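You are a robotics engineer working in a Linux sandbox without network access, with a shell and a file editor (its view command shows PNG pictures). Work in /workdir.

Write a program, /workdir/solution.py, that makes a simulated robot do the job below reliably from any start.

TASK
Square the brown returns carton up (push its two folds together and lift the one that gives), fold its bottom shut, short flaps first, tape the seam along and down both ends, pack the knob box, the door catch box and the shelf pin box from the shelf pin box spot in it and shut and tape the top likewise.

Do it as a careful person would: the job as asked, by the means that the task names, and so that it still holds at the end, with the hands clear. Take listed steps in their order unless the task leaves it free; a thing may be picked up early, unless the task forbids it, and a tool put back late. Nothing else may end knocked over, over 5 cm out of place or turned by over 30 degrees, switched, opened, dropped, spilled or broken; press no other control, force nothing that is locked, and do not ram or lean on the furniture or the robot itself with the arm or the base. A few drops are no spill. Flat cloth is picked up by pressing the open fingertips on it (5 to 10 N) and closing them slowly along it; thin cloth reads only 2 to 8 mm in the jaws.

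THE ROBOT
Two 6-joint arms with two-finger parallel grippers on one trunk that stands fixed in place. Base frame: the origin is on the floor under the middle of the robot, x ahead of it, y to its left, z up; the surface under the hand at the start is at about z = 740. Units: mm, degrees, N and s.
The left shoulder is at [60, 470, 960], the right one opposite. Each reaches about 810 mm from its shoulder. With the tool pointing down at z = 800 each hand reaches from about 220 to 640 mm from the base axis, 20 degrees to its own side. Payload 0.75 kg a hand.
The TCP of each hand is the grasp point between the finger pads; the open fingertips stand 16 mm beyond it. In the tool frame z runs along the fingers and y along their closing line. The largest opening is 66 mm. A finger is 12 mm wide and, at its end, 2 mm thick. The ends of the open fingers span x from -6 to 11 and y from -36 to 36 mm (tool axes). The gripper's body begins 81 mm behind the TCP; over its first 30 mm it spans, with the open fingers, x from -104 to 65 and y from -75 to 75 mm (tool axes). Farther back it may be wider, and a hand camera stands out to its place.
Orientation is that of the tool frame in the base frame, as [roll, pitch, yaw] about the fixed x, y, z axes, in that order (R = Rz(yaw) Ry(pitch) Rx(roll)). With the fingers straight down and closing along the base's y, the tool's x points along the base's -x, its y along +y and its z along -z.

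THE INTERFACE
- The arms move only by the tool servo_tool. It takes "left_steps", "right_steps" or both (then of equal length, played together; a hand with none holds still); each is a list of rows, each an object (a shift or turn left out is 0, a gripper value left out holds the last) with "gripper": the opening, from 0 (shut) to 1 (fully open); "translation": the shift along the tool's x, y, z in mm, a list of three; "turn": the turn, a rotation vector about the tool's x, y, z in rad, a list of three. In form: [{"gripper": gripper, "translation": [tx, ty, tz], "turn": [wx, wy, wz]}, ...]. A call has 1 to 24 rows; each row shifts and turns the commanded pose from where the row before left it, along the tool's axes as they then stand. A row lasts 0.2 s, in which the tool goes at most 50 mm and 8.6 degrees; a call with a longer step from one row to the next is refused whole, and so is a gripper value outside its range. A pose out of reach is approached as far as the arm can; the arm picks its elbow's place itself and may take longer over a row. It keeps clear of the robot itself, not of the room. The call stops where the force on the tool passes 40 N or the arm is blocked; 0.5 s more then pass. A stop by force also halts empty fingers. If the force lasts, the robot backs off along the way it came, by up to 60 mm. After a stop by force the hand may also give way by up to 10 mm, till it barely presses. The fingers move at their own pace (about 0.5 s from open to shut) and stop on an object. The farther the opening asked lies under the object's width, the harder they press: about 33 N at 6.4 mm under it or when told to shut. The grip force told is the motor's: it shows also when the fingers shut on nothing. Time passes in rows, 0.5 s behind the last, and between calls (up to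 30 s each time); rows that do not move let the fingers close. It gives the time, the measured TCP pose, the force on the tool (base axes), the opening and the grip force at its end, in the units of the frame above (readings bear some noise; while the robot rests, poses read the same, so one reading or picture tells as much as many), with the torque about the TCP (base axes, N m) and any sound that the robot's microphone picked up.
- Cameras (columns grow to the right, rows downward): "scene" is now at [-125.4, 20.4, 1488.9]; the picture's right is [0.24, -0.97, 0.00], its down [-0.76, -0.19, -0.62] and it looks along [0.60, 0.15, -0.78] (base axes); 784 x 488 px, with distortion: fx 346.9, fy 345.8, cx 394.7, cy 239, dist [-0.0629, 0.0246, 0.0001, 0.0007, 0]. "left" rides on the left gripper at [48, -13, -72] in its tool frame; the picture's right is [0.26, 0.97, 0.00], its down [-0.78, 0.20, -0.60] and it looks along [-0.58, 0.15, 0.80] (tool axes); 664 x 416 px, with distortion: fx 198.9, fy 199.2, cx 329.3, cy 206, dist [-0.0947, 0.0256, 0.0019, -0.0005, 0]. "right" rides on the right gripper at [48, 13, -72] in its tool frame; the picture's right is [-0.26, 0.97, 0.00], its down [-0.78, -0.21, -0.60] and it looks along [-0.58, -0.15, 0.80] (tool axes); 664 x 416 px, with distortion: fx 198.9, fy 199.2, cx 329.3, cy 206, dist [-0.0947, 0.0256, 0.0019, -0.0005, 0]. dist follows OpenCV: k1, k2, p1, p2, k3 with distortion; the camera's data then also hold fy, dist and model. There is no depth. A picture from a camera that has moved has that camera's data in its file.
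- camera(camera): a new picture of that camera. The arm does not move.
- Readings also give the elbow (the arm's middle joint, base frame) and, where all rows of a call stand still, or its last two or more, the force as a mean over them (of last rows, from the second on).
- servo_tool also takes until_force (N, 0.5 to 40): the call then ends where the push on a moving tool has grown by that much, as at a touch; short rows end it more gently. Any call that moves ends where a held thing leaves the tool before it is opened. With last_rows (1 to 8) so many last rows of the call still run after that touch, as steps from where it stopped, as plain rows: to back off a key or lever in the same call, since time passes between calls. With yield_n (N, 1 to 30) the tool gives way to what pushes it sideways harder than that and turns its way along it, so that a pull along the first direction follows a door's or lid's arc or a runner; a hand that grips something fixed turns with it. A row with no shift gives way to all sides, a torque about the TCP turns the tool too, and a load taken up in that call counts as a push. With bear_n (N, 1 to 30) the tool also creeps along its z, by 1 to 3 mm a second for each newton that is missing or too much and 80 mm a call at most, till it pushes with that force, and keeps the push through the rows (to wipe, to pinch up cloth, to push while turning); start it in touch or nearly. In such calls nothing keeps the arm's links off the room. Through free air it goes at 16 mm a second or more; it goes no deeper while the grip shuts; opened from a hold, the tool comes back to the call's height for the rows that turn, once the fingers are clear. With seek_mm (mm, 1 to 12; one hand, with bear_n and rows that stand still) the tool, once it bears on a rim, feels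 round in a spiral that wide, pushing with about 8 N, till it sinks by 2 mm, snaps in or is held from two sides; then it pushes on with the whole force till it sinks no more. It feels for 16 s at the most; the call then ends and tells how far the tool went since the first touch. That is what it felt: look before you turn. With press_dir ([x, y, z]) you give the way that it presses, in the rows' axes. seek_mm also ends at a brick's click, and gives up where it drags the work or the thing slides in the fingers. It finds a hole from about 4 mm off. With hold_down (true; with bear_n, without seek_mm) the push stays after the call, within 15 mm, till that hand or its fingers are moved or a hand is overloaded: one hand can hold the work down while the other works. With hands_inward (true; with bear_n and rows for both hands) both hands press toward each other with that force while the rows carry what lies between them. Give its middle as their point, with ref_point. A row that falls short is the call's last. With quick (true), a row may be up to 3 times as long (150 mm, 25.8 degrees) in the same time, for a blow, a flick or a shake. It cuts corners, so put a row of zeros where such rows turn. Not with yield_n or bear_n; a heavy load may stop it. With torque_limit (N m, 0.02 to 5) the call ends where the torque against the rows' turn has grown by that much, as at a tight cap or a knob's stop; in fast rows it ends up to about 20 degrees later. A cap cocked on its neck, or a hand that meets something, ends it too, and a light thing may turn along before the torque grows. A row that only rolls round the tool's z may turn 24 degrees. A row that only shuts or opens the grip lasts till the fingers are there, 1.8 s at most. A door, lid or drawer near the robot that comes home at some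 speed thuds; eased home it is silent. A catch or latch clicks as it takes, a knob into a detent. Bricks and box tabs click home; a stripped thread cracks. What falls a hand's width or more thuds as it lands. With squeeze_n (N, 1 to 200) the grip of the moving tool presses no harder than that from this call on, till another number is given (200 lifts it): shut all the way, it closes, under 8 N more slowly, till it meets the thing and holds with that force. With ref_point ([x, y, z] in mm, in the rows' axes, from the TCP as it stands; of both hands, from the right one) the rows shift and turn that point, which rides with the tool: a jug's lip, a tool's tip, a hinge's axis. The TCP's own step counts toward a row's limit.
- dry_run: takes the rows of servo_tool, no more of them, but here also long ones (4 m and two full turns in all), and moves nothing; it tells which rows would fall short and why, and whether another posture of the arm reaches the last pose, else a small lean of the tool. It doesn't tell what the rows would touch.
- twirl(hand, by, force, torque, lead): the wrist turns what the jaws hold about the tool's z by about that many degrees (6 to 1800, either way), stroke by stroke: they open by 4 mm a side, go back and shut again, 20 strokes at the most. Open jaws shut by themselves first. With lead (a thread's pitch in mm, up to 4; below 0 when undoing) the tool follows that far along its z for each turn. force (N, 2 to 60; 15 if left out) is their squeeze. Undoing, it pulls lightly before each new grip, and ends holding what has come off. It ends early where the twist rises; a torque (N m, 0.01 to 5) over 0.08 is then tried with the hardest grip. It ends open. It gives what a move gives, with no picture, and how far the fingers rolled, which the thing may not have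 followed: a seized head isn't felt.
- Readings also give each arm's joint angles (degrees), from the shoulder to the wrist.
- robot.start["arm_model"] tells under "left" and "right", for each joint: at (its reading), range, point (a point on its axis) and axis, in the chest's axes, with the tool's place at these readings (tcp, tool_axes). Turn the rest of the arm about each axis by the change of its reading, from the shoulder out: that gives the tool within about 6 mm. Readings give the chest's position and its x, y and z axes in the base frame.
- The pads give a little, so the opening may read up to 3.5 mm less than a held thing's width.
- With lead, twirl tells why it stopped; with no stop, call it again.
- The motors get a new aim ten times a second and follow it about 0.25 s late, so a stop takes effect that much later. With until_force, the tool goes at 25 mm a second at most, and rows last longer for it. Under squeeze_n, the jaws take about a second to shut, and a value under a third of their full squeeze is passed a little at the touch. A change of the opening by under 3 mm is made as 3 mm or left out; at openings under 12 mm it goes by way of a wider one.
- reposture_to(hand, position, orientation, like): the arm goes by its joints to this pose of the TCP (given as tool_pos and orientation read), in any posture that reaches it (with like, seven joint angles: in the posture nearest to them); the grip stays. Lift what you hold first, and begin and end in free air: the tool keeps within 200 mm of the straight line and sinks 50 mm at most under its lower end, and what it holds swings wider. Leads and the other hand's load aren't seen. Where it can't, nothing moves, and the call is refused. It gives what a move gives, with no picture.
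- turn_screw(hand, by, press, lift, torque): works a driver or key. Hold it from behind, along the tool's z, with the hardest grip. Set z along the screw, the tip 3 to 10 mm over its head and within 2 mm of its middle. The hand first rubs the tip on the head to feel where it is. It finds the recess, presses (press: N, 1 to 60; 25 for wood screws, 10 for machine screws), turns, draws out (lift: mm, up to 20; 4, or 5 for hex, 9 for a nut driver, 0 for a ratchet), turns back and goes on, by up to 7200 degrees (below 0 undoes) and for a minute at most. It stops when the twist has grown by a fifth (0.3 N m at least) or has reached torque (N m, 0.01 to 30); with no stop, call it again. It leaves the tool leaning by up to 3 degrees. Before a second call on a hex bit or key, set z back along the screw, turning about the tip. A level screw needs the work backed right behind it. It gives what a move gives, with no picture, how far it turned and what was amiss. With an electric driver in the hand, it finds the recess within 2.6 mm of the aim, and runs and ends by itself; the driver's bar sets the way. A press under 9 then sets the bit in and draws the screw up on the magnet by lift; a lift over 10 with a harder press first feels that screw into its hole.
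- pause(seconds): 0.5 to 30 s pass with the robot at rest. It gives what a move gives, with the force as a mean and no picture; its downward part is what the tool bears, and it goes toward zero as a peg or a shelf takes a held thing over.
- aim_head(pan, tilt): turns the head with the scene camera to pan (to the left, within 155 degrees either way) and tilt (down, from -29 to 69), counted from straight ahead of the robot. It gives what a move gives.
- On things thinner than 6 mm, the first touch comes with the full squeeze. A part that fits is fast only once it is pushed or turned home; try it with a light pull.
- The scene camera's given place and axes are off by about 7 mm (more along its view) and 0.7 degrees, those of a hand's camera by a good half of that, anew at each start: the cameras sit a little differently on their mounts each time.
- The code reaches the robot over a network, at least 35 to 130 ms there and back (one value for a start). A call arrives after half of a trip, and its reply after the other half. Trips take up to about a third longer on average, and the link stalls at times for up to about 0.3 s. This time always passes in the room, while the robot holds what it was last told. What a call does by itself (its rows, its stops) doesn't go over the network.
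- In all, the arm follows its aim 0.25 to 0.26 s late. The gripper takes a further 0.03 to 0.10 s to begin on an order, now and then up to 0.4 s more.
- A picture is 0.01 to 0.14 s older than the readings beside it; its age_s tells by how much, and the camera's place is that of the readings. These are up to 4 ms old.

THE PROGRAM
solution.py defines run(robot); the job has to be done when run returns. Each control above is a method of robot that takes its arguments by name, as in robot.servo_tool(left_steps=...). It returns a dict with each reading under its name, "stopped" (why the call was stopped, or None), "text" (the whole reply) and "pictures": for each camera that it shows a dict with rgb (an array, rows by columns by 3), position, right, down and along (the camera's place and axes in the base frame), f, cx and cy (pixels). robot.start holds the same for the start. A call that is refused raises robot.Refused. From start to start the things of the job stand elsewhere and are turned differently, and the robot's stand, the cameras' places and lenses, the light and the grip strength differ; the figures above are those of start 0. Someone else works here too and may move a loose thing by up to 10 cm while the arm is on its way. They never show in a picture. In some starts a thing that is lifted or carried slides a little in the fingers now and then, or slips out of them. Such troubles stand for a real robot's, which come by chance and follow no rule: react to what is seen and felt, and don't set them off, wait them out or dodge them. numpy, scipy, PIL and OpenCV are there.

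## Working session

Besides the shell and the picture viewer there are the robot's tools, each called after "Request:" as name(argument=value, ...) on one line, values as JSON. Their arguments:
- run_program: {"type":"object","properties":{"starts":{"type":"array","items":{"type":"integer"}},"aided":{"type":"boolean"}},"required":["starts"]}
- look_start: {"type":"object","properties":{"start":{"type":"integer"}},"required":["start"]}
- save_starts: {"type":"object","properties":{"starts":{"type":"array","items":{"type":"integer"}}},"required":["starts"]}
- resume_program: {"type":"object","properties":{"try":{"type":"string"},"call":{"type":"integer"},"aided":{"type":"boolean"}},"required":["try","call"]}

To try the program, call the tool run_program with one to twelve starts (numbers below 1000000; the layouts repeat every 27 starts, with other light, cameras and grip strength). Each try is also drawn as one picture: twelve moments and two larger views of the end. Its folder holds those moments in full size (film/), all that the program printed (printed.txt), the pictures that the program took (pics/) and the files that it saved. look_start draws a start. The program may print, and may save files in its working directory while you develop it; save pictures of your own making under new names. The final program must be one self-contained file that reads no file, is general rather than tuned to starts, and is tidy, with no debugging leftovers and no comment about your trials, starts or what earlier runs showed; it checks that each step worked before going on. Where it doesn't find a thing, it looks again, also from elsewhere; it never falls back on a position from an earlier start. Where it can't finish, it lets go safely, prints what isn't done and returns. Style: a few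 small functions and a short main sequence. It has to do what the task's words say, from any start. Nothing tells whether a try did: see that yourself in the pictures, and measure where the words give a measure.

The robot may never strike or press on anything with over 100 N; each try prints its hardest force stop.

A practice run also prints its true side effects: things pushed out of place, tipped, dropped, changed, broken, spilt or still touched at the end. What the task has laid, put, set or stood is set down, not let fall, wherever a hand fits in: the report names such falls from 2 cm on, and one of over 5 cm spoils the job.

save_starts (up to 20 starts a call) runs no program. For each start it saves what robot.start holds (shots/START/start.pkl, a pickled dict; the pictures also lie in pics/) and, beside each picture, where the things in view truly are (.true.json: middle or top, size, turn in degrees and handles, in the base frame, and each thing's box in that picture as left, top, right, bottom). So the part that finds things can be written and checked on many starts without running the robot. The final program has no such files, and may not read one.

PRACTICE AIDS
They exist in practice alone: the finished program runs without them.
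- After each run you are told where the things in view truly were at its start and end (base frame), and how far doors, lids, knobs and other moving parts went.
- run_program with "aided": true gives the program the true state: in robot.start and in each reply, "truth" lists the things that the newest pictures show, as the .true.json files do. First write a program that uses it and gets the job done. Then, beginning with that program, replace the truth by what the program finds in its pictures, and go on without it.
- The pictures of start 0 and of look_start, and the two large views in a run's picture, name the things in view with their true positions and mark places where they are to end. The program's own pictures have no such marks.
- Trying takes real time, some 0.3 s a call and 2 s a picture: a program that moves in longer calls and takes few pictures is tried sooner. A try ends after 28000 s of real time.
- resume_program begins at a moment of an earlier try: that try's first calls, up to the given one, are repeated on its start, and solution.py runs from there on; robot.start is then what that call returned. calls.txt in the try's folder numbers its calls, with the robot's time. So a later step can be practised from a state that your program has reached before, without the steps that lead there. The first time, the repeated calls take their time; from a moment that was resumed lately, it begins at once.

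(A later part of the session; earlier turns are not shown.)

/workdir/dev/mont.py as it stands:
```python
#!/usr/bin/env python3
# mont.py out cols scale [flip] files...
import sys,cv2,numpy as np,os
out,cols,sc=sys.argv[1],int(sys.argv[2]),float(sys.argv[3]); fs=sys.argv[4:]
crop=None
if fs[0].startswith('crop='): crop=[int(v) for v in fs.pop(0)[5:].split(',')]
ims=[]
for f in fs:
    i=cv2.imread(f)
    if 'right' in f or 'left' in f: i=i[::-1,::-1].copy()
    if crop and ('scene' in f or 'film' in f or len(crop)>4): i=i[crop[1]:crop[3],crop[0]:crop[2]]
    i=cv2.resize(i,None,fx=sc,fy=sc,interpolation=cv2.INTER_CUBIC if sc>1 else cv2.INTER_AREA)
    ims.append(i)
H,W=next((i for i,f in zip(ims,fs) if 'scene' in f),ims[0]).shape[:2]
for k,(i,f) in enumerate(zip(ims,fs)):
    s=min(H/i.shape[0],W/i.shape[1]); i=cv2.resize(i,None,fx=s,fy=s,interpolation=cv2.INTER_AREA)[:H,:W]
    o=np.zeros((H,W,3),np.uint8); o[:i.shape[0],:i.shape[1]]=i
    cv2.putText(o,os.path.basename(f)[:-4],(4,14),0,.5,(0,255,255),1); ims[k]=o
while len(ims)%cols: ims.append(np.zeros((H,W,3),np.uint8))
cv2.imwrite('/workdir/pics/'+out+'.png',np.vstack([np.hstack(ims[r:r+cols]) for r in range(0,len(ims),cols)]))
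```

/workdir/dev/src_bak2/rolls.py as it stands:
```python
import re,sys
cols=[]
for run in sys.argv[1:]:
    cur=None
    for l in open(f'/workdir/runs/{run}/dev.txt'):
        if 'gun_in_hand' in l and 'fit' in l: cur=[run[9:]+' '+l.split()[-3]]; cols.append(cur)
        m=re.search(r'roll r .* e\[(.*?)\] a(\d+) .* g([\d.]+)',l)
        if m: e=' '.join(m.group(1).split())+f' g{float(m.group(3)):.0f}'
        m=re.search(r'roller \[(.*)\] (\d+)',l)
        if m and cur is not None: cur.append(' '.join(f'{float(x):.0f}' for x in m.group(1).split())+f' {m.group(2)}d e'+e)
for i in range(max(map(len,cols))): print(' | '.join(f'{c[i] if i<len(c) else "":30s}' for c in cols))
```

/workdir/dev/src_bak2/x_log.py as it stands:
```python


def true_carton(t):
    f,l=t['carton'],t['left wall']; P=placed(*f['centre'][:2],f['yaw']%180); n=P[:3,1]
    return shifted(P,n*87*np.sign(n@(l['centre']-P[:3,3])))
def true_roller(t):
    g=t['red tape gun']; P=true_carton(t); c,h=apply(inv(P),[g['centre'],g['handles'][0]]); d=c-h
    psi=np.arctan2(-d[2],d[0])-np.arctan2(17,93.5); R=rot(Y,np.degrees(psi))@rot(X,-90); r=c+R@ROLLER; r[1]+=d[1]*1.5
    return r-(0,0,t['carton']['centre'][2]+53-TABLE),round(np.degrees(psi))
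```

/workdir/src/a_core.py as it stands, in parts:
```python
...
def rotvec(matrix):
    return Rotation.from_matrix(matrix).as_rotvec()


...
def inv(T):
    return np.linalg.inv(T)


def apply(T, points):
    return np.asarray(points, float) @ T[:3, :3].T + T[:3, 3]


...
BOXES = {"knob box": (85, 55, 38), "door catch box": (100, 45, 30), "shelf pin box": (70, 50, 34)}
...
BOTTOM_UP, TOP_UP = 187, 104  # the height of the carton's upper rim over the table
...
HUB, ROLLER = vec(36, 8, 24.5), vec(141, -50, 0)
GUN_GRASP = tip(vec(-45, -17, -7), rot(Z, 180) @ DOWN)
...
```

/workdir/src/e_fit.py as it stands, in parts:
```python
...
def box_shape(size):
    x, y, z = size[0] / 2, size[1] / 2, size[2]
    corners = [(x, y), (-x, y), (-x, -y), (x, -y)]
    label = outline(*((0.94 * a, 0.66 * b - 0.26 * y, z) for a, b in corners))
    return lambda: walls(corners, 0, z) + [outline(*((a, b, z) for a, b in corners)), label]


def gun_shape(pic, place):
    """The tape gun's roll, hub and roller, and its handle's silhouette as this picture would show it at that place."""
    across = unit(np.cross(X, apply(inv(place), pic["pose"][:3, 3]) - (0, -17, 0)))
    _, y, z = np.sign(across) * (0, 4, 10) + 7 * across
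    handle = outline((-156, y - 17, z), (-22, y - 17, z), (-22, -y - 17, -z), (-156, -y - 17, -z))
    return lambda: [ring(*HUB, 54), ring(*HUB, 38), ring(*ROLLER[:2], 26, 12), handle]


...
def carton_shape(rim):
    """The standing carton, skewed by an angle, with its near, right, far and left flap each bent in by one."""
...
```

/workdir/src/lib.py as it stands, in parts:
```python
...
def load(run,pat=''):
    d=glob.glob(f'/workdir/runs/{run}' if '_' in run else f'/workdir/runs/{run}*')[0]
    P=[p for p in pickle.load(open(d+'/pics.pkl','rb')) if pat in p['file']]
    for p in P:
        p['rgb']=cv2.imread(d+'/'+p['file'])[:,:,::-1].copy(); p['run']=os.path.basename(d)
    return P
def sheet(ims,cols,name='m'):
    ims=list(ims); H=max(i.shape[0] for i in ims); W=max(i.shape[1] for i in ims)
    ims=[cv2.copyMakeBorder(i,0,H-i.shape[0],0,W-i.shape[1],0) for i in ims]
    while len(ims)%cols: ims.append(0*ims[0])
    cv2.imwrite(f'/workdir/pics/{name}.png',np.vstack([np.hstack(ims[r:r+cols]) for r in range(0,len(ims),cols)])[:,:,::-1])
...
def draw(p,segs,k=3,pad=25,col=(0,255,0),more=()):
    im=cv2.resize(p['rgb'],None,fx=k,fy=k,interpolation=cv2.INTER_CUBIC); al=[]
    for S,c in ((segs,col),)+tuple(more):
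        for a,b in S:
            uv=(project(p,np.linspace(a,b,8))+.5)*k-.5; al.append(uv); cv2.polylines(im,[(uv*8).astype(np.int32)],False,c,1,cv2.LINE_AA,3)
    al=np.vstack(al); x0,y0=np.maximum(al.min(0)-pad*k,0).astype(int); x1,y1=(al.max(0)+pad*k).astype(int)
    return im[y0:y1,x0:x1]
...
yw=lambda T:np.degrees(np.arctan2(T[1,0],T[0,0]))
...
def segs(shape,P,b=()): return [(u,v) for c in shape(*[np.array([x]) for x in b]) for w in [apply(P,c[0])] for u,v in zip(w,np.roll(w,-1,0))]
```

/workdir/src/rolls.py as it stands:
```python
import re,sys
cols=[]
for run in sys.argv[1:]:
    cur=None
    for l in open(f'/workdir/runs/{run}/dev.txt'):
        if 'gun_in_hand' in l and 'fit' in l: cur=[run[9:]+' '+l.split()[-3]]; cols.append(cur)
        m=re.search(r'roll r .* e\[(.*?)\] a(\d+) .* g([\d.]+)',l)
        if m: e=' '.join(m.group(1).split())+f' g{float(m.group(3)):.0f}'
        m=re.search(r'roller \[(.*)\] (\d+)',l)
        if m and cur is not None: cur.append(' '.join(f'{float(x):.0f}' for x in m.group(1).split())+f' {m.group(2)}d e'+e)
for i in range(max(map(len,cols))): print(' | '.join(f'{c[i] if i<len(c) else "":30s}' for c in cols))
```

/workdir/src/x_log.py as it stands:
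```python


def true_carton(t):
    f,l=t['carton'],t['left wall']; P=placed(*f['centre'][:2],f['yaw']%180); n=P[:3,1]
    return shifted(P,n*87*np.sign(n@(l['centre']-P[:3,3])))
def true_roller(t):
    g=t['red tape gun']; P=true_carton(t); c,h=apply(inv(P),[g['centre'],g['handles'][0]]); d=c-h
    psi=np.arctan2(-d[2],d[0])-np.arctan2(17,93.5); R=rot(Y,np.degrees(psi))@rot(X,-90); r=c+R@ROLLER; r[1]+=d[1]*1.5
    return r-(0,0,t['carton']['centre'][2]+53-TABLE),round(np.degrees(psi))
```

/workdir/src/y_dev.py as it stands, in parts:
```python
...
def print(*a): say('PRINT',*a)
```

Request:
run_program(starts=[0,2,26,7,15,5], aided=true)

```text
start 0: the program ran to its end; ended at 1152 s after 485 calls; force stops 0; side effects: none; picture: runs/054_start0/film.png
truly, at the start (base frame, mm): knob box middle [285.0, 78.0, 759.0], turned -85.0 degrees; brown returns carton inside top [429.0, -131.0, 828.0], turned -107.0 degrees; door catch box middle [401.0, 92.0, 755.0], turned -66.0 degrees; shelf pin box middle [527.0, 109.0, 757.0], turned -57.0 degrees; brown returns carton back bottom flap middle [333.0, -280.0, 752.0], turned to 0.0 degrees (shut 90.0, open 0.0); brown returns carton front bottom flap middle [382.0, -117.0, 742.0], turned to 0.0 degrees (shut 90.0, open 0.0); brown returns carton left bottom flap middle [396.0, -84.0, 749.0], turned to 0.0 degrees (shut 90.0, open 0.0); brown returns carton back wall middle [423.0, -306.0, 752.0], turned to 178.0 degrees (shut 90.0, open 0.0); brown returns carton left wall middle [482.0, -110.0, 749.0], turned to 2.0 degrees (shut 90.0, open 0.0); brown returns carton back top flap middle [513.0, -333.0, 752.0], turned to 0.0 degrees (shut 90.0, open 0.0); brown returns carton front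 top flap middle [562.0, -170.0, 742.0], turned to 0.0 degrees (shut 90.0, open 0.0); brown returns carton left top flap middle [568.0, -136.0, 749.0], turned to 0.0 degrees (shut 90.0, open 0.0); red tape gun middle [428.0, -511.0, 769.0], turned -14.0 degrees; carton leaflet middle [779.0, -221.0, 873.0], turned -90.0 degrees
truly, at the end (base frame, mm): brown returns carton middle [478.0, -21.0, 792.0], turned -49.0 degrees; knob box middle [444.0, -54.0, 766.0], turned -49.0 degrees; brown returns carton inside top [413.0, -79.0, 748.0], turned -49.0 degrees; door catch box middle [387.0, -104.0, 762.0], turned -49.0 degrees; shelf pin box middle [433.0, -63.0, 802.0], turned 39.0 degrees; red tape gun middle [421.0, -498.0, 769.0], turned 3.0 degrees
truly, parts that move: brown returns carton back bottom flap turns from 90 (shut) to 0 (open) degrees: 0 at the start, -0.1 to 90.3 on the way, 90 at the end; brown returns carton front bottom flap turns from 90 (shut) to 0 (open) degrees: 0 at the start, 0 to 90.3 on the way, 90 at the end; brown returns carton left bottom flap turns from 90 (shut) to 0 (open) degrees: 0 at the start, 0 to 147.8 on the way, 89.7 at the end; brown returns carton back wall turns from 90 (shut) to 0 (open) degrees: 178 at the start, 45 to 178 on the way, 92.1 at the end; brown returns carton left wall turns from 90 (shut) to 0 (open) degrees: 2 at the start, 2 to 135 on the way, 87.9 at the end; brown returns carton back top flap turns from 90 (shut) to 0 (open) degrees: 0 at the start, -60.4 to 90.3 on the way, 90.2 at the end; brown returns carton front top flap turns from 90 (shut) to 0 (open) degrees: 0 at the start, -60.2 to 90.4 on the way, 90.3 at the end; brown returns carton left top flap turns from 90 (shut) to 0 (open)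 degrees: 0 at the start, 0 to 149.8 on the way, 91.3 at the end

start 2: the program ran to its end; ended at 161 s after 98 calls; force stops 0; side effects: none; picture: runs/054_start2/film.png
truly, at the start (base frame, mm): knob box middle [330.0, 104.0, 759.0], turned -105.0 degrees; brown returns carton inside top [446.0, -164.0, 828.0], turned -116.0 degrees; door catch box middle [437.0, 172.0, 755.0], turned -91.0 degrees; shelf pin box middle [538.0, 114.0, 757.0], turned -101.0 degrees; brown returns carton back bottom flap middle [327.0, -294.0, 752.0], turned to 0.0 degrees (shut 90.0, open 0.0); brown returns carton front bottom flap middle [402.0, -142.0, 742.0], turned to 0.0 degrees (shut 90.0, open 0.0); brown returns carton left bottom flap middle [421.0, -112.0, 749.0], turned to 0.0 degrees (shut 90.0, open 0.0); brown returns carton back wall middle [411.0, -336.0, 752.0], turned to 178.0 degrees (shut 90.0, open 0.0); brown returns carton left wall middle [502.0, -152.0, 749.0], turned to 2.0 degrees (shut 90.0, open 0.0); brown returns carton back top flap middle [495.0, -377.0, 752.0], turned to 0.0 degrees (shut 90.0, open 0.0); brown returns carton front top flap middle [570.0, -225.0, 742.0], turned to 0.0 degrees (shut 90.0, open 0.0); brown returns carton left top flap middle [582.0, -192.0, 749.0], turned to 0.0 degrees (shut 90.0, open 0.0)
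truly, at the end (base frame, mm): brown returns carton middle [486.0, -183.0, 742.0], turned -116.0 degrees; knob box middle [542.0, 364.0, 759.0], turned -89.0 degrees; brown returns carton inside top [446.0, -164.0, 828.0], turned -116.0 degrees; door catch box middle [416.0, 85.0, 755.0], turned -90.0 degrees; shelf pin box middle [538.0, 114.0, 757.0], turned -101.0 degrees; red tape gun middle [448.0, -566.0, 769.0], turned -3.0 degrees; brown returns carton right top flap middle [475.0, -407.0, 745.0], turned to -0.0 degrees (shut 90.0, open 0.0); brown returns carton right wall middle [395.0, -367.0, 745.0], turned to 2.0 degrees (shut 90.0, open 0.0); brown returns carton back top flap middle [495.0, -377.0, 752.0], turned to 0.0 degrees (shut 90.0, open 0.0); brown returns carton back wall middle [411.0, -336.0, 752.0], turned to 178.0 degrees (shut 90.0, open 0.0); brown returns carton back bottom flap middle [327.0, -294.0, 752.0], turned to 0.0 degrees (shut 90.0, open 0.0)
truly, parts that move: brown returns carton back bottom flap turns from 90 (shut) to 0 (open) degrees: 0 at the start, 0 to 0 on the way, 0 at the end; brown returns carton front bottom flap turns from 90 (shut) to 0 (open) degrees: 0 at the start, 0 to 0 on the way, 0 at the end; brown returns carton left bottom flap turns from 90 (shut) to 0 (open) degrees: 0 at the start, 0 to 0 on the way, 0 at the end; brown returns carton back wall turns from 90 (shut) to 0 (open) degrees: 178 at the start, 178 to 178 on the way, 178 at the end; brown returns carton left wall turns from 90 (shut) to 0 (open) degrees: 2 at the start, 2 to 2 on the way, 2 at the end; brown returns carton back top flap turns from 90 (shut) to 0 (open) degrees: 0 at the start, 0 to 0 on the way, 0 at the end; brown returns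 carton front top flap turns from 90 (shut) to 0 (open) degrees: 0 at the start, 0 to 0 on the way, 0 at the end; brown returns carton left top flap turns from 90 (shut) to 0 (open) degrees: 0 at the start, 0 to 0 on the way, 0 at the end

start 26: the program ran to its end; ended at 1183 s after 496 calls; force stops 0; side effects: none; picture: runs/054_start26/film.png
truly, at the start (base frame, mm): brown returns carton middle [425.0, -39.0, 742.0], turned -73.0 degrees; knob box middle [329.0, 249.0, 759.0], turned -53.0 degrees; brown returns carton inside top [382.0, -52.0, 828.0], turned -73.0 degrees; door catch box middle [449.0, 306.0, 755.0], turned 161.0 degrees; shelf pin box middle [605.0, 187.0, 757.0], turned -76.0 degrees; brown returns carton left bottom flap middle [328.0, -31.0, 749.0], turned to 0.0 degrees (shut 90.0, open 0.0); brown returns carton front bottom flap middle [335.0, -66.0, 742.0], turned to 0.0 degrees (shut 90.0, open 0.0); brown returns carton left wall middle [414.0, -5.0, 749.0], turned to 2.0 degrees (shut 90.0, open 0.0); brown returns carton back bottom flap middle [385.0, -228.0, 752.0], turned to 0.0 degrees (shut 90.0, open 0.0); brown returns carton back wall middle [474.0, -201.0, 752.0], turned to 178.0 degrees (shut 90.0, open 0.0); brown returns carton left top flap middle [500.0, 21.0, 749.0], turned to 0.0 degrees (shut 90.0, open 0.0); brown returns carton front top flap middle [514.0, -11.0, 742.0], turned to 0.0 degrees (shut 90.0, open 0.0); brown returns carton back top flap middle [564.0, -174.0, 752.0], turned to 0.0 degrees (shut 90.0, open 0.0)
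truly, at the end (base frame, mm): brown returns carton middle [468.0, -21.0, 792.0], turned -50.0 degrees; knob box middle [431.0, -53.0, 766.0], turned -48.0 degrees; brown returns carton inside top [401.0, -76.0, 748.0], turned -50.0 degrees; door catch box middle [375.0, -103.0, 762.0], turned 129.0 degrees; shelf pin box middle [420.0, -65.0, 802.0], turned 39.0 degrees; red tape gun middle [485.0, -441.0, 769.0], turned 12.0 degrees
truly, parts that move: brown returns carton left bottom flap turns from 90 (shut) to 0 (open) degrees: 0 at the start, 0 to 147.2 on the way, 89.7 at the end; brown returns carton front bottom flap turns from 90 (shut) to 0 (open) degrees: 0 at the start, 0 to 90.3 on the way, 90 at the end; brown returns carton left wall turns from 90 (shut) to 0 (open) degrees: 2 at the start, 2 to 135 on the way, 88.7 at the end; brown returns carton back bottom flap turns from 90 (shut) to 0 (open) degrees: 0 at the start, 0 to 90.3 on the way, 90 at the end; brown returns carton back wall turns from 90 (shut) to 0 (open) degrees: 178 at the start, 45 to 178 on the way, 91.3 at the end; brown returns carton left top flap turns from 90 (shut) to 0 (open) degrees: 0 at the start, 0 to 142.9 on the way, 90 at the end; brown returns carton front top flap turns from 90 (shut) to 0 (open) degrees: 0 at the start, -56.9 to 90.3 on the way, 90.3 at the end; brown returns carton back top flap turns from 90 (shut) to 0 (open) degrees: 0 at the start, -60.5 to 90.3 on the way, 90.3 at the end

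start 7: the program ran to its end; ended at 1183 s after 508 calls; force stops 0; side effects: none; picture: runs/054_start7/film.png
truly, at the start (base frame, mm): knob box middle [343.0, 205.0, 759.0], turned -12.0 degrees; brown returns carton inside top [415.0, -55.0, 828.0], turned -90.0 degrees; door catch box middle [470.0, 241.0, 755.0], turned 53.0 degrees; shelf pin box middle [570.0, 170.0, 757.0], turned -81.0 degrees; brown returns carton left bottom flap middle [370.0, -20.0, 749.0], turned to 0.0 degrees (shut 90.0, open 0.0); brown returns carton front bottom flap middle [366.0, -55.0, 742.0], turned to 0.0 degrees (shut 90.0, open 0.0); brown returns carton left wall middle [460.0, -20.0, 749.0], turned to 2.0 degrees (shut 90.0, open 0.0); brown returns carton back bottom flap middle [366.0, -225.0, 752.0], turned to 0.0 degrees (shut 90.0, open 0.0); brown returns carton back wall middle [460.0, -225.0, 752.0], turned to 178.0 degrees (shut 90.0, open 0.0); brown returns carton left top flap middle [550.0, -20.0, 749.0], turned to 0.0 degrees (shut 90.0, open 0.0); brown returns carton front top flap middle [554.0, -55.0, 742.0], turned to 0.0 degrees (shut 90.0, open 0.0); brown returns carton back top flap middle [554.0, -225.0, 752.0], turned to 0.0 degrees (shut 90.0, open 0.0)
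truly, at the end (base frame, mm): brown returns carton middle [472.0, -20.0, 792.0], turned -49.0 degrees; knob box middle [437.0, -49.0, 766.0], turned -47.0 degrees; brown returns carton inside top [406.0, -77.0, 748.0], turned -49.0 degrees; door catch box middle [383.0, -103.0, 762.0], turned -49.0 degrees; shelf pin box middle [424.0, -61.0, 802.0], turned 40.0 degrees; red tape gun middle [467.0, -498.0, 769.0], turned 12.0 degrees
truly, parts that move: brown returns carton left bottom flap turns from 90 (shut) to 0 (open) degrees: 0 at the start, 0 to 143.2 on the way, 89.7 at the end; brown returns carton front bottom flap turns from 90 (shut) to 0 (open) degrees: 0 at the start, 0 to 90.3 on the way, 90 at the end; brown returns carton left wall turns from 90 (shut) to 0 (open) degrees: 2 at the start, 2 to 135 on the way, 88.8 at the end; brown returns carton back bottom flap turns from 90 (shut) to 0 (open) degrees: 0 at the start, 0 to 90.3 on the way, 90 at the end; brown returns carton back wall turns from 90 (shut) to 0 (open) degrees: 178 at the start, 45 to 178 on the way, 91.2 at the end; brown returns carton left top flap turns from 90 (shut) to 0 (open) degrees: 0 at the start, 0 to 147.6 on the way, 90.4 at the end; brown returns carton front top flap turns from 90 (shut) to 0 (open) degrees: 0 at the start, -58.2 to 90.3 on the way, 90.3 at the end; brown returns carton back top flap turns from 90 (shut) to 0 (open) degrees: 0 at the start, -62.1 to 90.3 on the way, 90.3 at the end

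start 15: the program ran to its end; ended at 749 s after 307 calls; force stops 0; side effects: none; picture: runs/054_start15/film.png
truly, at the start (base frame, mm): brown returns carton middle [463.0, -71.0, 742.0], turned -81.0 degrees; knob box middle [396.0, 165.0, 759.0], turned -78.0 degrees; brown returns carton inside top [418.0, -78.0, 828.0], turned -81.0 degrees; door catch box middle [519.0, 165.0, 755.0], turned -113.0 degrees; shelf pin box middle [617.0, 92.0, 757.0], turned -57.0 degrees; brown returns carton left wall middle [457.0, -36.0, 749.0], turned to 2.0 degrees (shut 90.0, open 0.0); brown returns carton left bottom flap middle [368.0, -51.0, 749.0], turned to 0.0 degrees (shut 90.0, open 0.0); brown returns carton left top flap middle [546.0, -22.0, 749.0], turned to 0.0 degrees (shut 90.0, open 0.0); brown returns carton front bottom flap middle [370.0, -86.0, 742.0], turned to 0.0 degrees (shut 90.0, open 0.0); brown returns carton back bottom flap middle [397.0, -254.0, 752.0], turned to 0.0 degrees (shut 90.0, open 0.0); brown returns carton front top flap middle [555.0, -56.0, 742.0], turned to 0.0 degrees (shut 90.0, open 0.0); brown returns carton back wall middle [490.0, -239.0, 752.0], turned to 178.0 degrees (shut 90.0, open 0.0); brown returns carton back top flap middle [582.0, -224.0, 752.0], turned to 0.0 degrees (shut 90.0, open 0.0)
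truly, at the end (base frame, mm): brown returns carton middle [346.0, -138.0, 876.0], turned -50.0 degrees; knob box middle [372.0, 359.0, 759.0], turned -90.0 degrees; door catch box middle [542.0, 360.0, 755.0], turned -90.0 degrees; shelf pin box middle [456.0, 357.0, 757.0], turned -90.0 degrees; red tape gun middle [558.0, -581.0, 769.0], turned 15.0 degrees
truly, parts that move: brown returns carton left wall turns from 90 (shut) to 0 (open) degrees: 2 at the start, 2 to 135 on the way, 92.1 at the end; brown returns carton left bottom flap turns from 90 (shut) to 0 (open) degrees: 0 at the start, 0 to 146.1 on the way, 88.9 at the end; brown returns carton left top flap turns from 90 (shut) to 0 (open) degrees: 0 at the start, 0 to 0 on the way, 0 at the end; brown returns carton front bottom flap turns from 90 (shut) to 0 (open) degrees: 0 at the start, 0 to 90.3 on the way, 53.3 at the end; brown returns carton back bottom flap turns from 90 (shut) to 0 (open) degrees: 0 at the start, 0 to 90.3 on the way, 53.4 at the end; brown returns carton front top flap turns from 90 (shut) to 0 (open) degrees: 0 at the start, 0 to 2.2 on the way, 1.3 at the end; brown returns carton back wall turns from 90 (shut) to 0 (open) degrees: 178 at the start, 45 to 178 on the way, 87.9 at the end; brown returns carton back top flap turns from 90 (shut) to 0 (open) degrees: 0 at the start, -0.9 to 1.4 on the way, 0.3 at the end

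start 5: the program ran to its end; ended at 1147 s after 487 calls; force stops 0; side effects: none; picture: runs/054_start5/film.png
truly, at the start (base frame, mm): knob box middle [348.0, 202.0, 759.0], turned -41.0 degrees; brown returns carton inside top [384.0, -20.0, 828.0], turned -85.0 degrees; door catch box middle [475.0, 240.0, 755.0], turned -115.0 degrees; shelf pin box middle [593.0, 139.0, 757.0], turned -72.0 degrees; brown returns carton front bottom flap middle [335.0, -24.0, 742.0], turned to 0.0 degrees (shut 90.0, open 0.0); brown returns carton left bottom flap middle [336.0, 11.0, 749.0], turned to 0.0 degrees (shut 90.0, open 0.0); brown returns carton back bottom flap middle [351.0, -194.0, 752.0], turned to 0.0 degrees (shut 90.0, open 0.0); brown returns carton left wall middle [425.0, 19.0, 749.0], turned to 2.0 degrees (shut 90.0, open 0.0); brown returns carton back wall middle [444.0, -185.0, 752.0], turned to 178.0 degrees (shut 90.0, open 0.0); brown returns carton left top flap middle [515.0, 28.0, 749.0], turned to 0.0 degrees (shut 90.0, open 0.0); brown returns carton front top flap middle [522.0, -7.0, 742.0], turned to 0.0 degrees (shut 90.0, open 0.0); brown returns carton back top flap middle [538.0, -176.0, 752.0], turned to 0.0 degrees (shut 90.0, open 0.0)
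truly, at the end (base frame, mm): brown returns carton middle [469.0, -23.0, 792.0], turned -50.0 degrees; knob box middle [434.0, -57.0, 766.0], turned -53.0 degrees; brown returns carton inside top [402.0, -79.0, 748.0], turned -50.0 degrees; door catch box middle [373.0, -101.0, 762.0], turned -52.0 degrees; shelf pin box middle [422.0, -67.0, 802.0], turned 40.0 degrees; red tape gun middle [500.0, -465.0, 769.0], turned 28.0 degrees
truly, parts that move: brown returns carton front bottom flap turns from 90 (shut) to 0 (open) degrees: 0 at the start, 0 to 90.3 on the way, 90 at the end; brown returns carton left bottom flap turns from 90 (shut) to 0 (open) degrees: 0 at the start, 0 to 145.9 on the way, 89.7 at the end; brown returns carton back bottom flap turns from 90 (shut) to 0 (open) degrees: 0 at the start, 0 to 90.3 on the way, 90 at the end; brown returns carton left wall turns from 90 (shut) to 0 (open) degrees: 2 at the start, 2 to 135 on the way, 88.7 at the end; brown returns carton back wall turns from 90 (shut) to 0 (open) degrees: 178 at the start, 45 to 178 on the way, 91.3 at the end; brown returns carton left top flap turns from 90 (shut) to 0 (open) degrees: 0 at the start, 0 to 145.6 on the way, 90.2 at the end; brown returns carton front top flap turns from 90 (shut) to 0 (open) degrees: 0 at the start, -57.4 to 90.3 on the way, 90.3 at the end; brown returns carton back top flap turns from 90 (shut) to 0 (open) degrees: 0 at the start, -61.7 to 90.3 on the way, 90.3 at the end
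```

```bash
cd /workdir/src; grep -h -B2 "TROUBLE.*moved" /workdir/runs/054_*/dev.txt | grep -v '^--' | cut -c1-80 | sed -E 's/ +/ /g' | paste - - -; cat > /tmp/t.py <<'E'
from lib import *
ims=[]
for run,pat,name in (('054_start2','p052',1),('054_start2','p069',1),('054_start26','p314',1),('054_start26','p350',2),('054_start5','p037',0),('054_start7','p037',0)):
    p=load(run,pat)[0]; sh=box_shape(list(BOXES.values())[name]); f=p['fits']
    ims.append(cv2.resize(draw(p,segs(sh,f[0][4][0]),k=1,pad=999,more=[(segs(sh,f[1][4][0]),(255,0,255))]),(560,350),interpolation=cv2.INTER_AREA))
sheet(ims,3)
E
./py /tmp/t.py; python3 rolls.py 054_start15 054_start0 054_start7
```

```text
 fit confirm_box.confirm [431 160 740] -97.9 [] d8/6 s-148 q0.38	 fit confirm_box.confirm [425 111 740] -91.3 [] d54/1 s317 q1.11	TROUBLE 52 the door catch box has been moved ['clear_table', 'pick_box', 'confir
 fit confirm_box.confirm [415 78 740] 89.5 [] d11/1 s396 q1.03	 fit confirm_box.confirm [498 135 740] 78.8 [] d110/11 s666 q0.97	TROUBLE 69 the door catch box has been moved ['clear_table', 'pick_box', 'confir
 fit confirm_box.confirm [415 78 740] 89.5 [] d11/1 s409 q1.03	 fit confirm_box.confirm [498 132 740] 78.6 [] d109/10 s655 q0.95	TROUBLE 86 the door catch box has been moved ['clear_table', 'pick_box', 'confir
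 fit confirm_box.confirm [371 353 740] 90.1 [] d2/1 s753 q1.39	 fit confirm_box.confirm [265 358 740] 89.0 [] d105/2 s1027 q1.27	TROUBLE 314 the door catch box has been moved ['pack', 'pick_box', 'confirm_box'
 fit confirm_box.confirm [446 369 740] -85.5 [] d16/5 s-223 q0.32	 fit confirm_box.confirm [391 371 740] -85.2 [] d68/6 s587 q1.15	TROUBLE 350 the shelf pin box has been moved ['pack', 'pick_box', 'confirm_box',
 fit confirm_box.confirm [334 201 740] -42.7 [] d17/2 s-250 q0.28	 fit confirm_box.confirm [357 270 740] -44.0 [] d67/4 s1109 q1.53	TROUBLE 37 the knob box has been moved ['clear_table', 'pick_box', 'confirm_box'
 fit confirm_box.confirm [330 199 740] -15.7 [] d15/4 s-156 q0.39	 fit confirm_box.confirm [309 140 740] -14.7 [] d74/3 s815 q1.42	TROUBLE 37 the knob box has been moved ['clear_table', 'pick_box', 'confirm_box'
15 d11/6                       | 0 d6/3                         | 0 d8/2                         | 7 d2/2                         | 7 d2/2                        
-171 -28 17 51d e1 -1 -1 g22   | -169 8 12 51d e0 1 -3 g22      | -166 4 11 51d e1 -2 -3 g22     | -168 -5 20 50d e1 0 -3 g22     | -166 2 18 51d e0 -3 -4 g22    
-164 -30 -48 31d e2 -2 -2 g22  | -162 5 -53 31d e2 -1 -1 g22    | -157 2 -52 31d e3 -1 -1 g22    | -165 -5 -44 31d e3 -3 -1 g22   | -160 -1 -45 31d e2 -4 -1 g22  
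-139 -28 -53 30d e-2 5 -8 g22  | -140 9 -58 31d e-2 4 -8 g22    | -140 4 -55 31d e2 -1 -3 g22    | -138 -3 -49 30d e-2 6 -6 g22   | -138 1 -49 31d e-2 1 -5 g22   
-140 -29 -16 24d e-2 8 -7 g22  | -141 5 -26 26d e-2 8 -6 g22    | -140 1 -41 31d e-2 6 -8 g23    | -138 -7 -11 23d e-1 9 -5 g22   | -138 -1 -26 28d e-3 6 -7 g23  
-161 -29 -10 28d e2 -1 -7 g22  | -165 7 -20 30d e2 -2 -6 g22    | -161 4 -33 34d e1 -2 -7 g23    | -161 -6 -7 28d e2 -2 -5 g22    | -160 -1 -17 31d e1 -2 -8 g23  
-161 -31 27 58d e2 1 -5 g22    | -162 4 22 57d e2 0 -6 g22      | -152 0 23 57d e2 -1 -7 g22     | -160 -6 31 58d e2 0 -4 g22     | -158 -3 27 59d e2 0 -6 g22    
-120 -22 25 100d e-1 0 -5 g22  | -125 7 21 101d e-1 1 -7 g22    | -121 -1 21 102d e1 1 -7 g22    | -120 -3 29 101d e-1 0 -6 g22   | -116 -4 28 101d e1 1 -4 g22   
-119 -27 12 100d e-1 1 1 g22   | -140 12 -15 105d e1 0 -24 g22  | -118 -0 12 101d e1 1 2 g22     | -134 -3 4 104d e3 -1 -12 g22   | -114 -2 12 100d e1 2 -3 g22   
-119 -24 24 101d e-2 2 -2 g22  | -128 4 20 102d e1 2 -4 g22     | -119 4 19 101d e2 0 -5 g22     | -121 -5 30 101d e-1 1 -2 g22   | -113 -0 25 101d e-1 3 -4 g22  
-104 -23 21 100d e-1 0 -1 g22  | -110 6 15 101d e0 0 -5 g22     | -104 4 18 101d e2 -1 -2 g22    | -105 -4 26 101d e-1 0 -1 g22   | -98 -0 26 100d e0 0 1 g22     
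-101 -25 12 100d e-1 1 0 g22   | -111 6 12 102d e0 0 3 g22      | -104 4 12 101d e2 -1 2 g22     | -104 -6 13 101d e0 2 -4 g22    | -96 2 11 100d e0 1 -3 g22     
-86 -26 13 102d e0 -1 0 g22    | -89 5 12 103d e1 0 3 g22       | -81 6 12 102d e2 -1 2 g22      | -84 -6 12 102d e1 0 -5 g22     | -76 1 12 101d e1 1 -3 g22     
100 -26 12 103d e-1 -1 -1 g22  | 91 1 12 105d e-1 0 2 g22       | 102 4 12 104d e2 1 1 g22       | 101 -2 12 103d e-1 2 -4 g22    | 111 1 11 103d e0 3 -2 g22     
132 -18 -4 106d e-7 4 -16 g22  | 106 3 12 111d e-3 0 2 g22      | 130 14 -0 108d e-3 3 -7 g22    | 122 -3 12 108d e-2 2 -4 g22    | 133 10 -2 107d e-3 2 -17 g22  
136 -20 6 140d e-2 -2 -10 g22  | 133 6 1 141d e-1 0 -12 g22     | 141 14 4 141d e-1 -2 -10 g22   | 139 -1 7 140d e0 0 -10 g22     | 147 5 6 140d e-1 0 -10 g22    
138 -21 -9 164d e-2 -3 -12 g22 | 135 3 -14 165d e1 -1 -11 g22   | 142 12 -12 165d e1 -2 -11 g22  | 140 -1 -11 164d e0 -1 -11 g22  | 146 6 -12 164d e2 -1 -12 g22  
139 -21 -25 161d e6 -6 -16 g22 | 132 2 -47 156d e9 -4 -19 g24   | 133 14 -34 159d e8 -6 -17 g23  | 134 2 -34 158d e8 -4 -16 g24   | 134 6 -28 160d e9 -5 -17 g23  
139 -22 -69 149d e11 -8 -22 g23 | 130 2 -82 147d e13 -5 -24 g24  | 132 13 -64 149d e13 -8 -12 g23 | 134 -1 -73 147d e12 -6 -20 g23 | 136 5 -64 149d e13 -6 -15 g23 
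164 -22 -64 135d e2 -3 -17 g23 | 159 2 -78 131d e5 -2 -21 g24   | 158 16 -68 135d e3 -3 -17 g23  | 161 2 -66 133d e4 -1 -17 g24   | 152 4 -58 138d e4 -1 -18 g22  
251 -22 -50 114d e-2 -1 -15 g23 | 241 2 -59 113d e-2 1 -19 g23   | 245 18 -56 114d e-1 0 -16 g23  | 246 1 -49 113d e-2 2 -16 g24   | 237 5 -49 118d e-2 2 -16 g22  
220 -25 56 120d e-2 2 -14 g23  | 213 -1 46 118d e-2 3 -16 g23   | 216 14 134 120d e-2 2 -13 g23  | 217 0 53 118d e-1 2 -15 g24    | 209 4 141 123d e0 4 -14 g22   
```

View /workdir/pics/m.png

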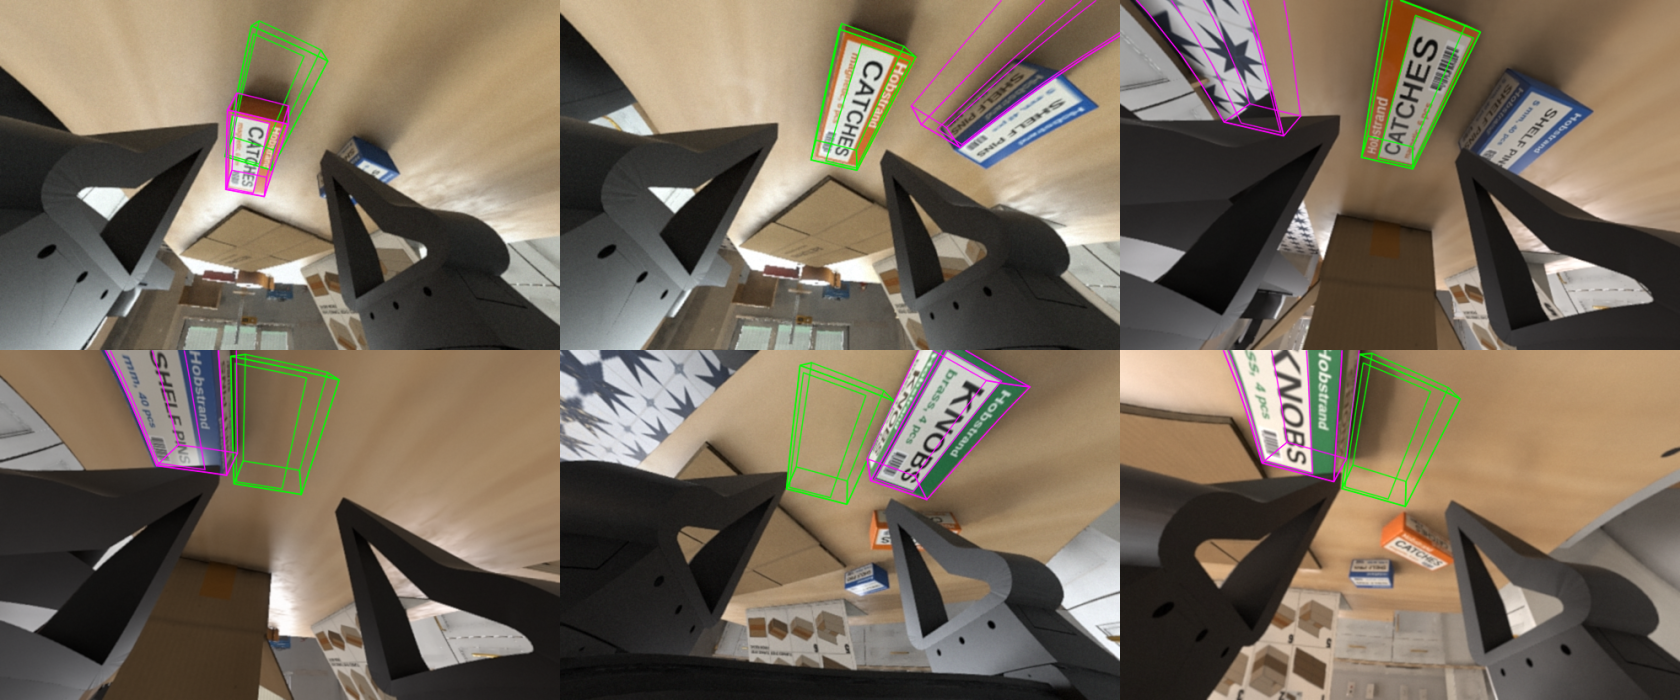

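```bash
cd /workdir/src; cat > /tmp/t.py <<'E'
from lib import *
exec(open('x_log.py').read())
ims=[]
for run in sorted(glob.glob('/workdir/runs/05[04]*')):
    if not os.path.exists(run+'/pics.pkl'): continue
    P=pickle.load(open(run+'/pics.pkl','rb')); T={}
    ck=pickle.load(open(run+'/ck_clear.pkl','rb')); print(run[14:],'agree %.2f'%ck['agreement'],ck['arms']['right']['offsets'].round(1))
    for i,p in enumerate(P):
        T.update(p['truth'])
        if 'gun_in_hand' in p['why']:
            est=P[i-1]['fits'][0][4][0]; T.update(P[i+1]['truth']); C=true_carton(T)
            g,f=p['fits'][0][0],p['fits'][0][4][0]
            D=inv(g)@f; n=P[i+1]; G=n['hands']['right']@inv(GUN_GRASP); t=n['truth']['red tape gun']
            c,h=apply(inv(G),[t['centre'],t['handles'][0]])
            print('  carton err',apply(inv(C),est[:3,3])[:2].round(),'%.1f'%yw(inv(C)@est),'inhand',D[:3,3].round(),np.degrees(rotvec(D[:3,:3])).round(1),'roller',(apply(D,ROLLER)-ROLLER).round(),'| true c',c.round(),'h',(h-(-93.5,-17,0)).round())
            if len(ims)<6 and p['step']=='tape1' or '054_start0' in run:
                q=load(os.path.basename(run),p['file'])[0]; sh=gun_shape(q,g); rim=BOTTOM_UP if p['step']=='tape1' else TOP_UP
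                ims.append(cv2.resize(draw(q,segs(sh,g)+segs(carton_shape(rim),est,[0,90,90,90,90]),k=1,pad=999,more=[(segs(sh,f),(255,0,255))]),(600,376),interpolation=cv2.INTER_AREA))
sheet(ims[:6],3)
E
./py /tmp/t.py | sed -E 's/ +/ /g; s/\.([] ])/\1/g'
```

```text
050_start0 agree 0.71 [-0.1 -0.4 -0 -0 2.8 -0.6]
050_start19 agree 0.76 [-0.9 0 0.1 0.5 0.3 2.4]
 carton err [-11 2] -0.8 inhand [-0 2 -7] [-0.3 4.6 1 ] roller [ 0 5 -18] | true c [ 2 -5 -12] h [ 2 -5 -6]
 carton err [-5 1] -0.5 inhand [ 1 2 -6] [-0.7 2.6 0.4] roller [ 1 3 -12] | true c [ 1 -4 -12] h [ 1 -5 -8]
050_start2 agree 0.61 [ 0.4 0.4 0.1 -2.2 0.3 1.6]
 carton err [-8 2] 0.0 inhand [ 2 2 -0] [ 0.3 -2 0.8] roller [2 4 4] | true c [ 0 -5 -5] h [ 1 -6 -7]
050_start26 agree 0.74 [ 0.2 0.4 -0.5 -0.3 -1.2 -2.9]
054_start0 agree 0.71 [-0.1 -0.2 -0.1 -0 2.8 -0.6]
 carton err [-4 4] -1.4 inhand [4 1 5] [-1.3 -2.3 -0.3] roller [ 3 0 12] | true c [ 1 5 -4] h [ 1 5 -5]
 carton err [2 4] 0.6 inhand [4 2 6] [ 0.3 -1.4 0.5] roller [5 3 9] | true c [ 1 6 -1] h [ 2 5 -1]
054_start15 agree 0.70 [-0.7 -0.3 0.2 1.5 -0 -1.3]
 carton err [-7 -0] 0.1 inhand [ -1 3 -11] [-0.8 6 0.2] roller [ -1 3 -25] | true c [ -1 1 -11] h [-1 1 2]
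054_start2 agree 0.64 [ 0.3 0.5 0.1 -2.2 0.3 1.7]
054_start26 agree 0.72 [ 0.2 0.4 -0.5 -0.3 -1.2 -2.9]
 carton err [-6 -5] 0.1 inhand [4 2 5] [-1.8 -0.1 -0.6] roller [3 1 7] | true c [ 5 -3 8] h [ 4 -3 9]
 carton err [-3 -4] 0.0 inhand [2 2 3] [-1.1 -1.7 -0 ] roller [2 2 8] | true c [ 1 -4 7] h [ 0 -3 8]
054_start5 agree 0.73 [ 1 0.1 0.1 -2.4 -2 -3.3]
 carton err [-5 -2] 0.0 inhand [3 1 1] [-0.3 2.2 0.6] roller [ 3 2 -4] | true c [ 2 -3 5] h [ 3 -3 6]
 carton err [-6 -4] -0.3 inhand [ 2 3 -3] [2.3 1 0.7] roller [ 3 5 -7] | true c [ 3 -2 6] h [ 3 -1 6]
054_start7 agree 0.74 [-0 0.1 0 0.5 -0.4 0.9]
 carton err [-6 -1] -0.0 inhand [2 2 1] [-0.3 -2 0.8] roller [2 4 6] | true c [-3 -1 2] h [-4 -0 6]
 carton err [-1 -1] 0.8 inhand [-0 1 2] [-1.4 0.8 0.1] roller [-0 1 1] | true c [-3 0 3] h [-3 -0 4]
```

View /workdir/pics/m.png

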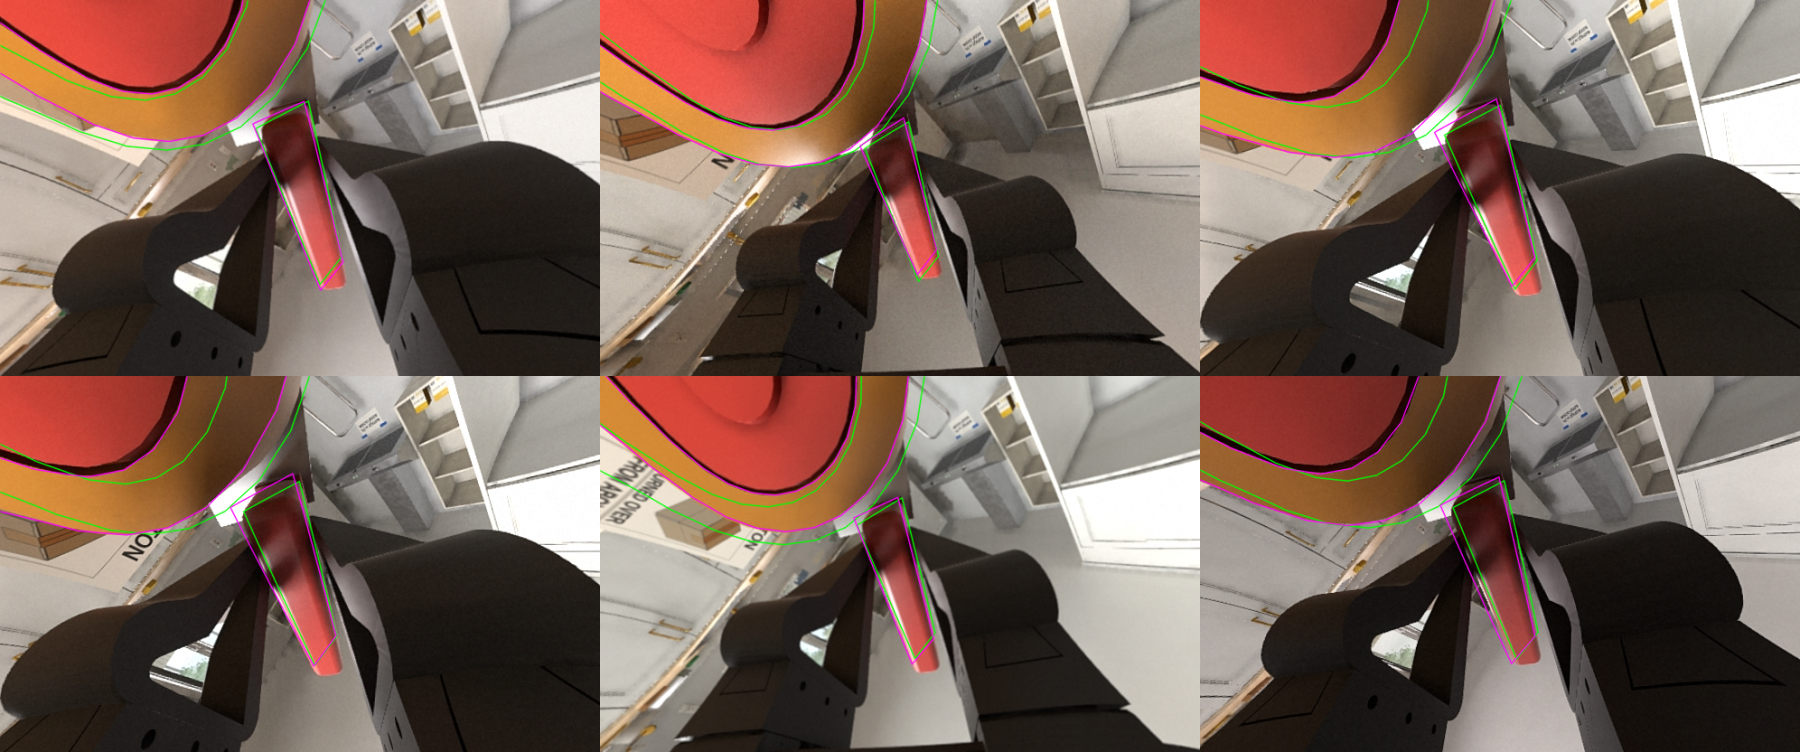

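```bash
cd /workdir/src; cat > lat.py <<'E'
from lib import *
import re
for run in sorted(sum((glob.glob(f'/workdir/runs/{a}*') for a in sys.argv[1:]),[])):
    if not os.path.exists(run+'/pics.pkl'): continue
    P=[p for p in pickle.load(open(run+'/pics.pkl','rb')) if 'gun_in_hand' in p['why']]
    for p,txt in zip(P,open(run+'/dev.txt').read().split('.gun_in_hand ')[1:]):
        r=np.array([m.split() for m in re.findall(r'roller \[(.*)\]',txt)],float)
        if len(r)<13: continue
        D=inv(p['fits'][0][0])@p['fits'][0][4][0]
        print(run[14:],'hub',(apply(D,HUB)-HUB).round(1),'pitch %.1f'%np.degrees(rotvec(D[:3,:3]))[1],'roller %.0f'%(apply(D,ROLLER)-ROLLER)[2],'q%.2f'%p['fits'][0][4][3],'true lat far %.0f top %.0f near %.0f'%(r[:4,1].mean(),r[6:13,1].mean(),r[14:18,1].mean()),'along %.0f'%(r[9,0]+95))
E
./py lat.py 049 050 054; grep -h "fit confirm_box" /workdir/runs/05[04]*/dev.txt | awk 'NR%2==1{print $NF}' | sort | tr '\n' ' '; cd /workdir/runs; /workdir/dev/mont.py m 3 2.6 crop=290,130,520,330 $(for s in 0 26 7; do ls 054_start$s/p*end_scene.png; done)
```

```text
049_start12 hub [2.5 2.5 9. ] pitch -5.7 roller 18 q1.35 true lat far -12 top -11 near -10 along -16
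050_start19 hub [  1.3   3.2 -10.3] pitch 4.6 roller -18 q1.87 true lat far -14 top -12 near -9 along -10
050_start19 hub [ 1.6  2.9 -8.2] pitch 2.6 roller -12 q1.83 true lat far -12 top -8 near -0 along -9
050_start2 hub [0.6 2.8 0.8] pitch -2.0 roller 4 q1.70 true lat far 4 top 3 near 3 along -5
054_start0 hub [2.6 1.3 6.1] pitch -2.3 roller 12 q1.50 true lat far 7 top 6 near 3 along -16
054_start0 hub [3.7 1.9 7.2] pitch -1.4 roller 9 q1.59 true lat far 3 top 3 near 13 along -9
054_start15 hub [  1.8   3.3 -14.9] pitch 6.0 roller -25 q1.71 true lat far -29 top -25 near -21 along -9
054_start26 hub [3.7 2.4 4.5] pitch -0.1 roller 7 q1.63 true lat far 2 top 2 near 8 along -7
054_start26 hub [1.4 2.3 4.1] pitch -1.7 roller 8 q1.97 true lat far 4 top 4 near 7 along -3
054_start5 hub [ 3.4  1.5 -0.3] pitch 2.2 roller -4 q1.61 true lat far 2 top 3 near 3 along -6
054_start5 hub [ 2.7  2.5 -3.1] pitch 1.0 roller -7 q1.46 true lat far 2 top 3 near 6 along -9
054_start7 hub [0.7 2.2 2. ] pitch -2.0 roller 6 q1.60 true lat far -5 top -4 near -0 along -10
054_start7 hub [0.  1.8 0.8] pitch 0.8 roller 1 q1.89 true lat far 0 top -0 near 5 along -3
q0.28 q0.32 q0.38 q0.39 q0.42 q0.68 q1.02 q1.03 q1.03 q1.04 q1.06 q1.08 q1.08 q1.08 q1.09 q1.12 q1.13 q1.18 q1.19 q1.25 q1.26 q1.26 q1.28 q1.28 q1.28 q1.29 q1.30 q1.32 q1.33 q1.33 q1.33 q1.35 q1.36 q1.36 q1.37 q1.37 q1.38 q1.38 q1.38 q1.39 q1.40 q1.41 q1.43 q1.43 q1.44 q1.44 q1.45 q1.45 q1.47 q1.47 q1.48 q1.48 q1.51 q1.53 q1.54 q1.56 q1.59 q1.63 q1.66 q1.67 q1.74 q1.75 q1.84 q1.85 q1.86 q1.86 q1.87 q1.88 q1.90 q1.94 q1.95 q1.95 q1.96 q1.97 q1.98 
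```

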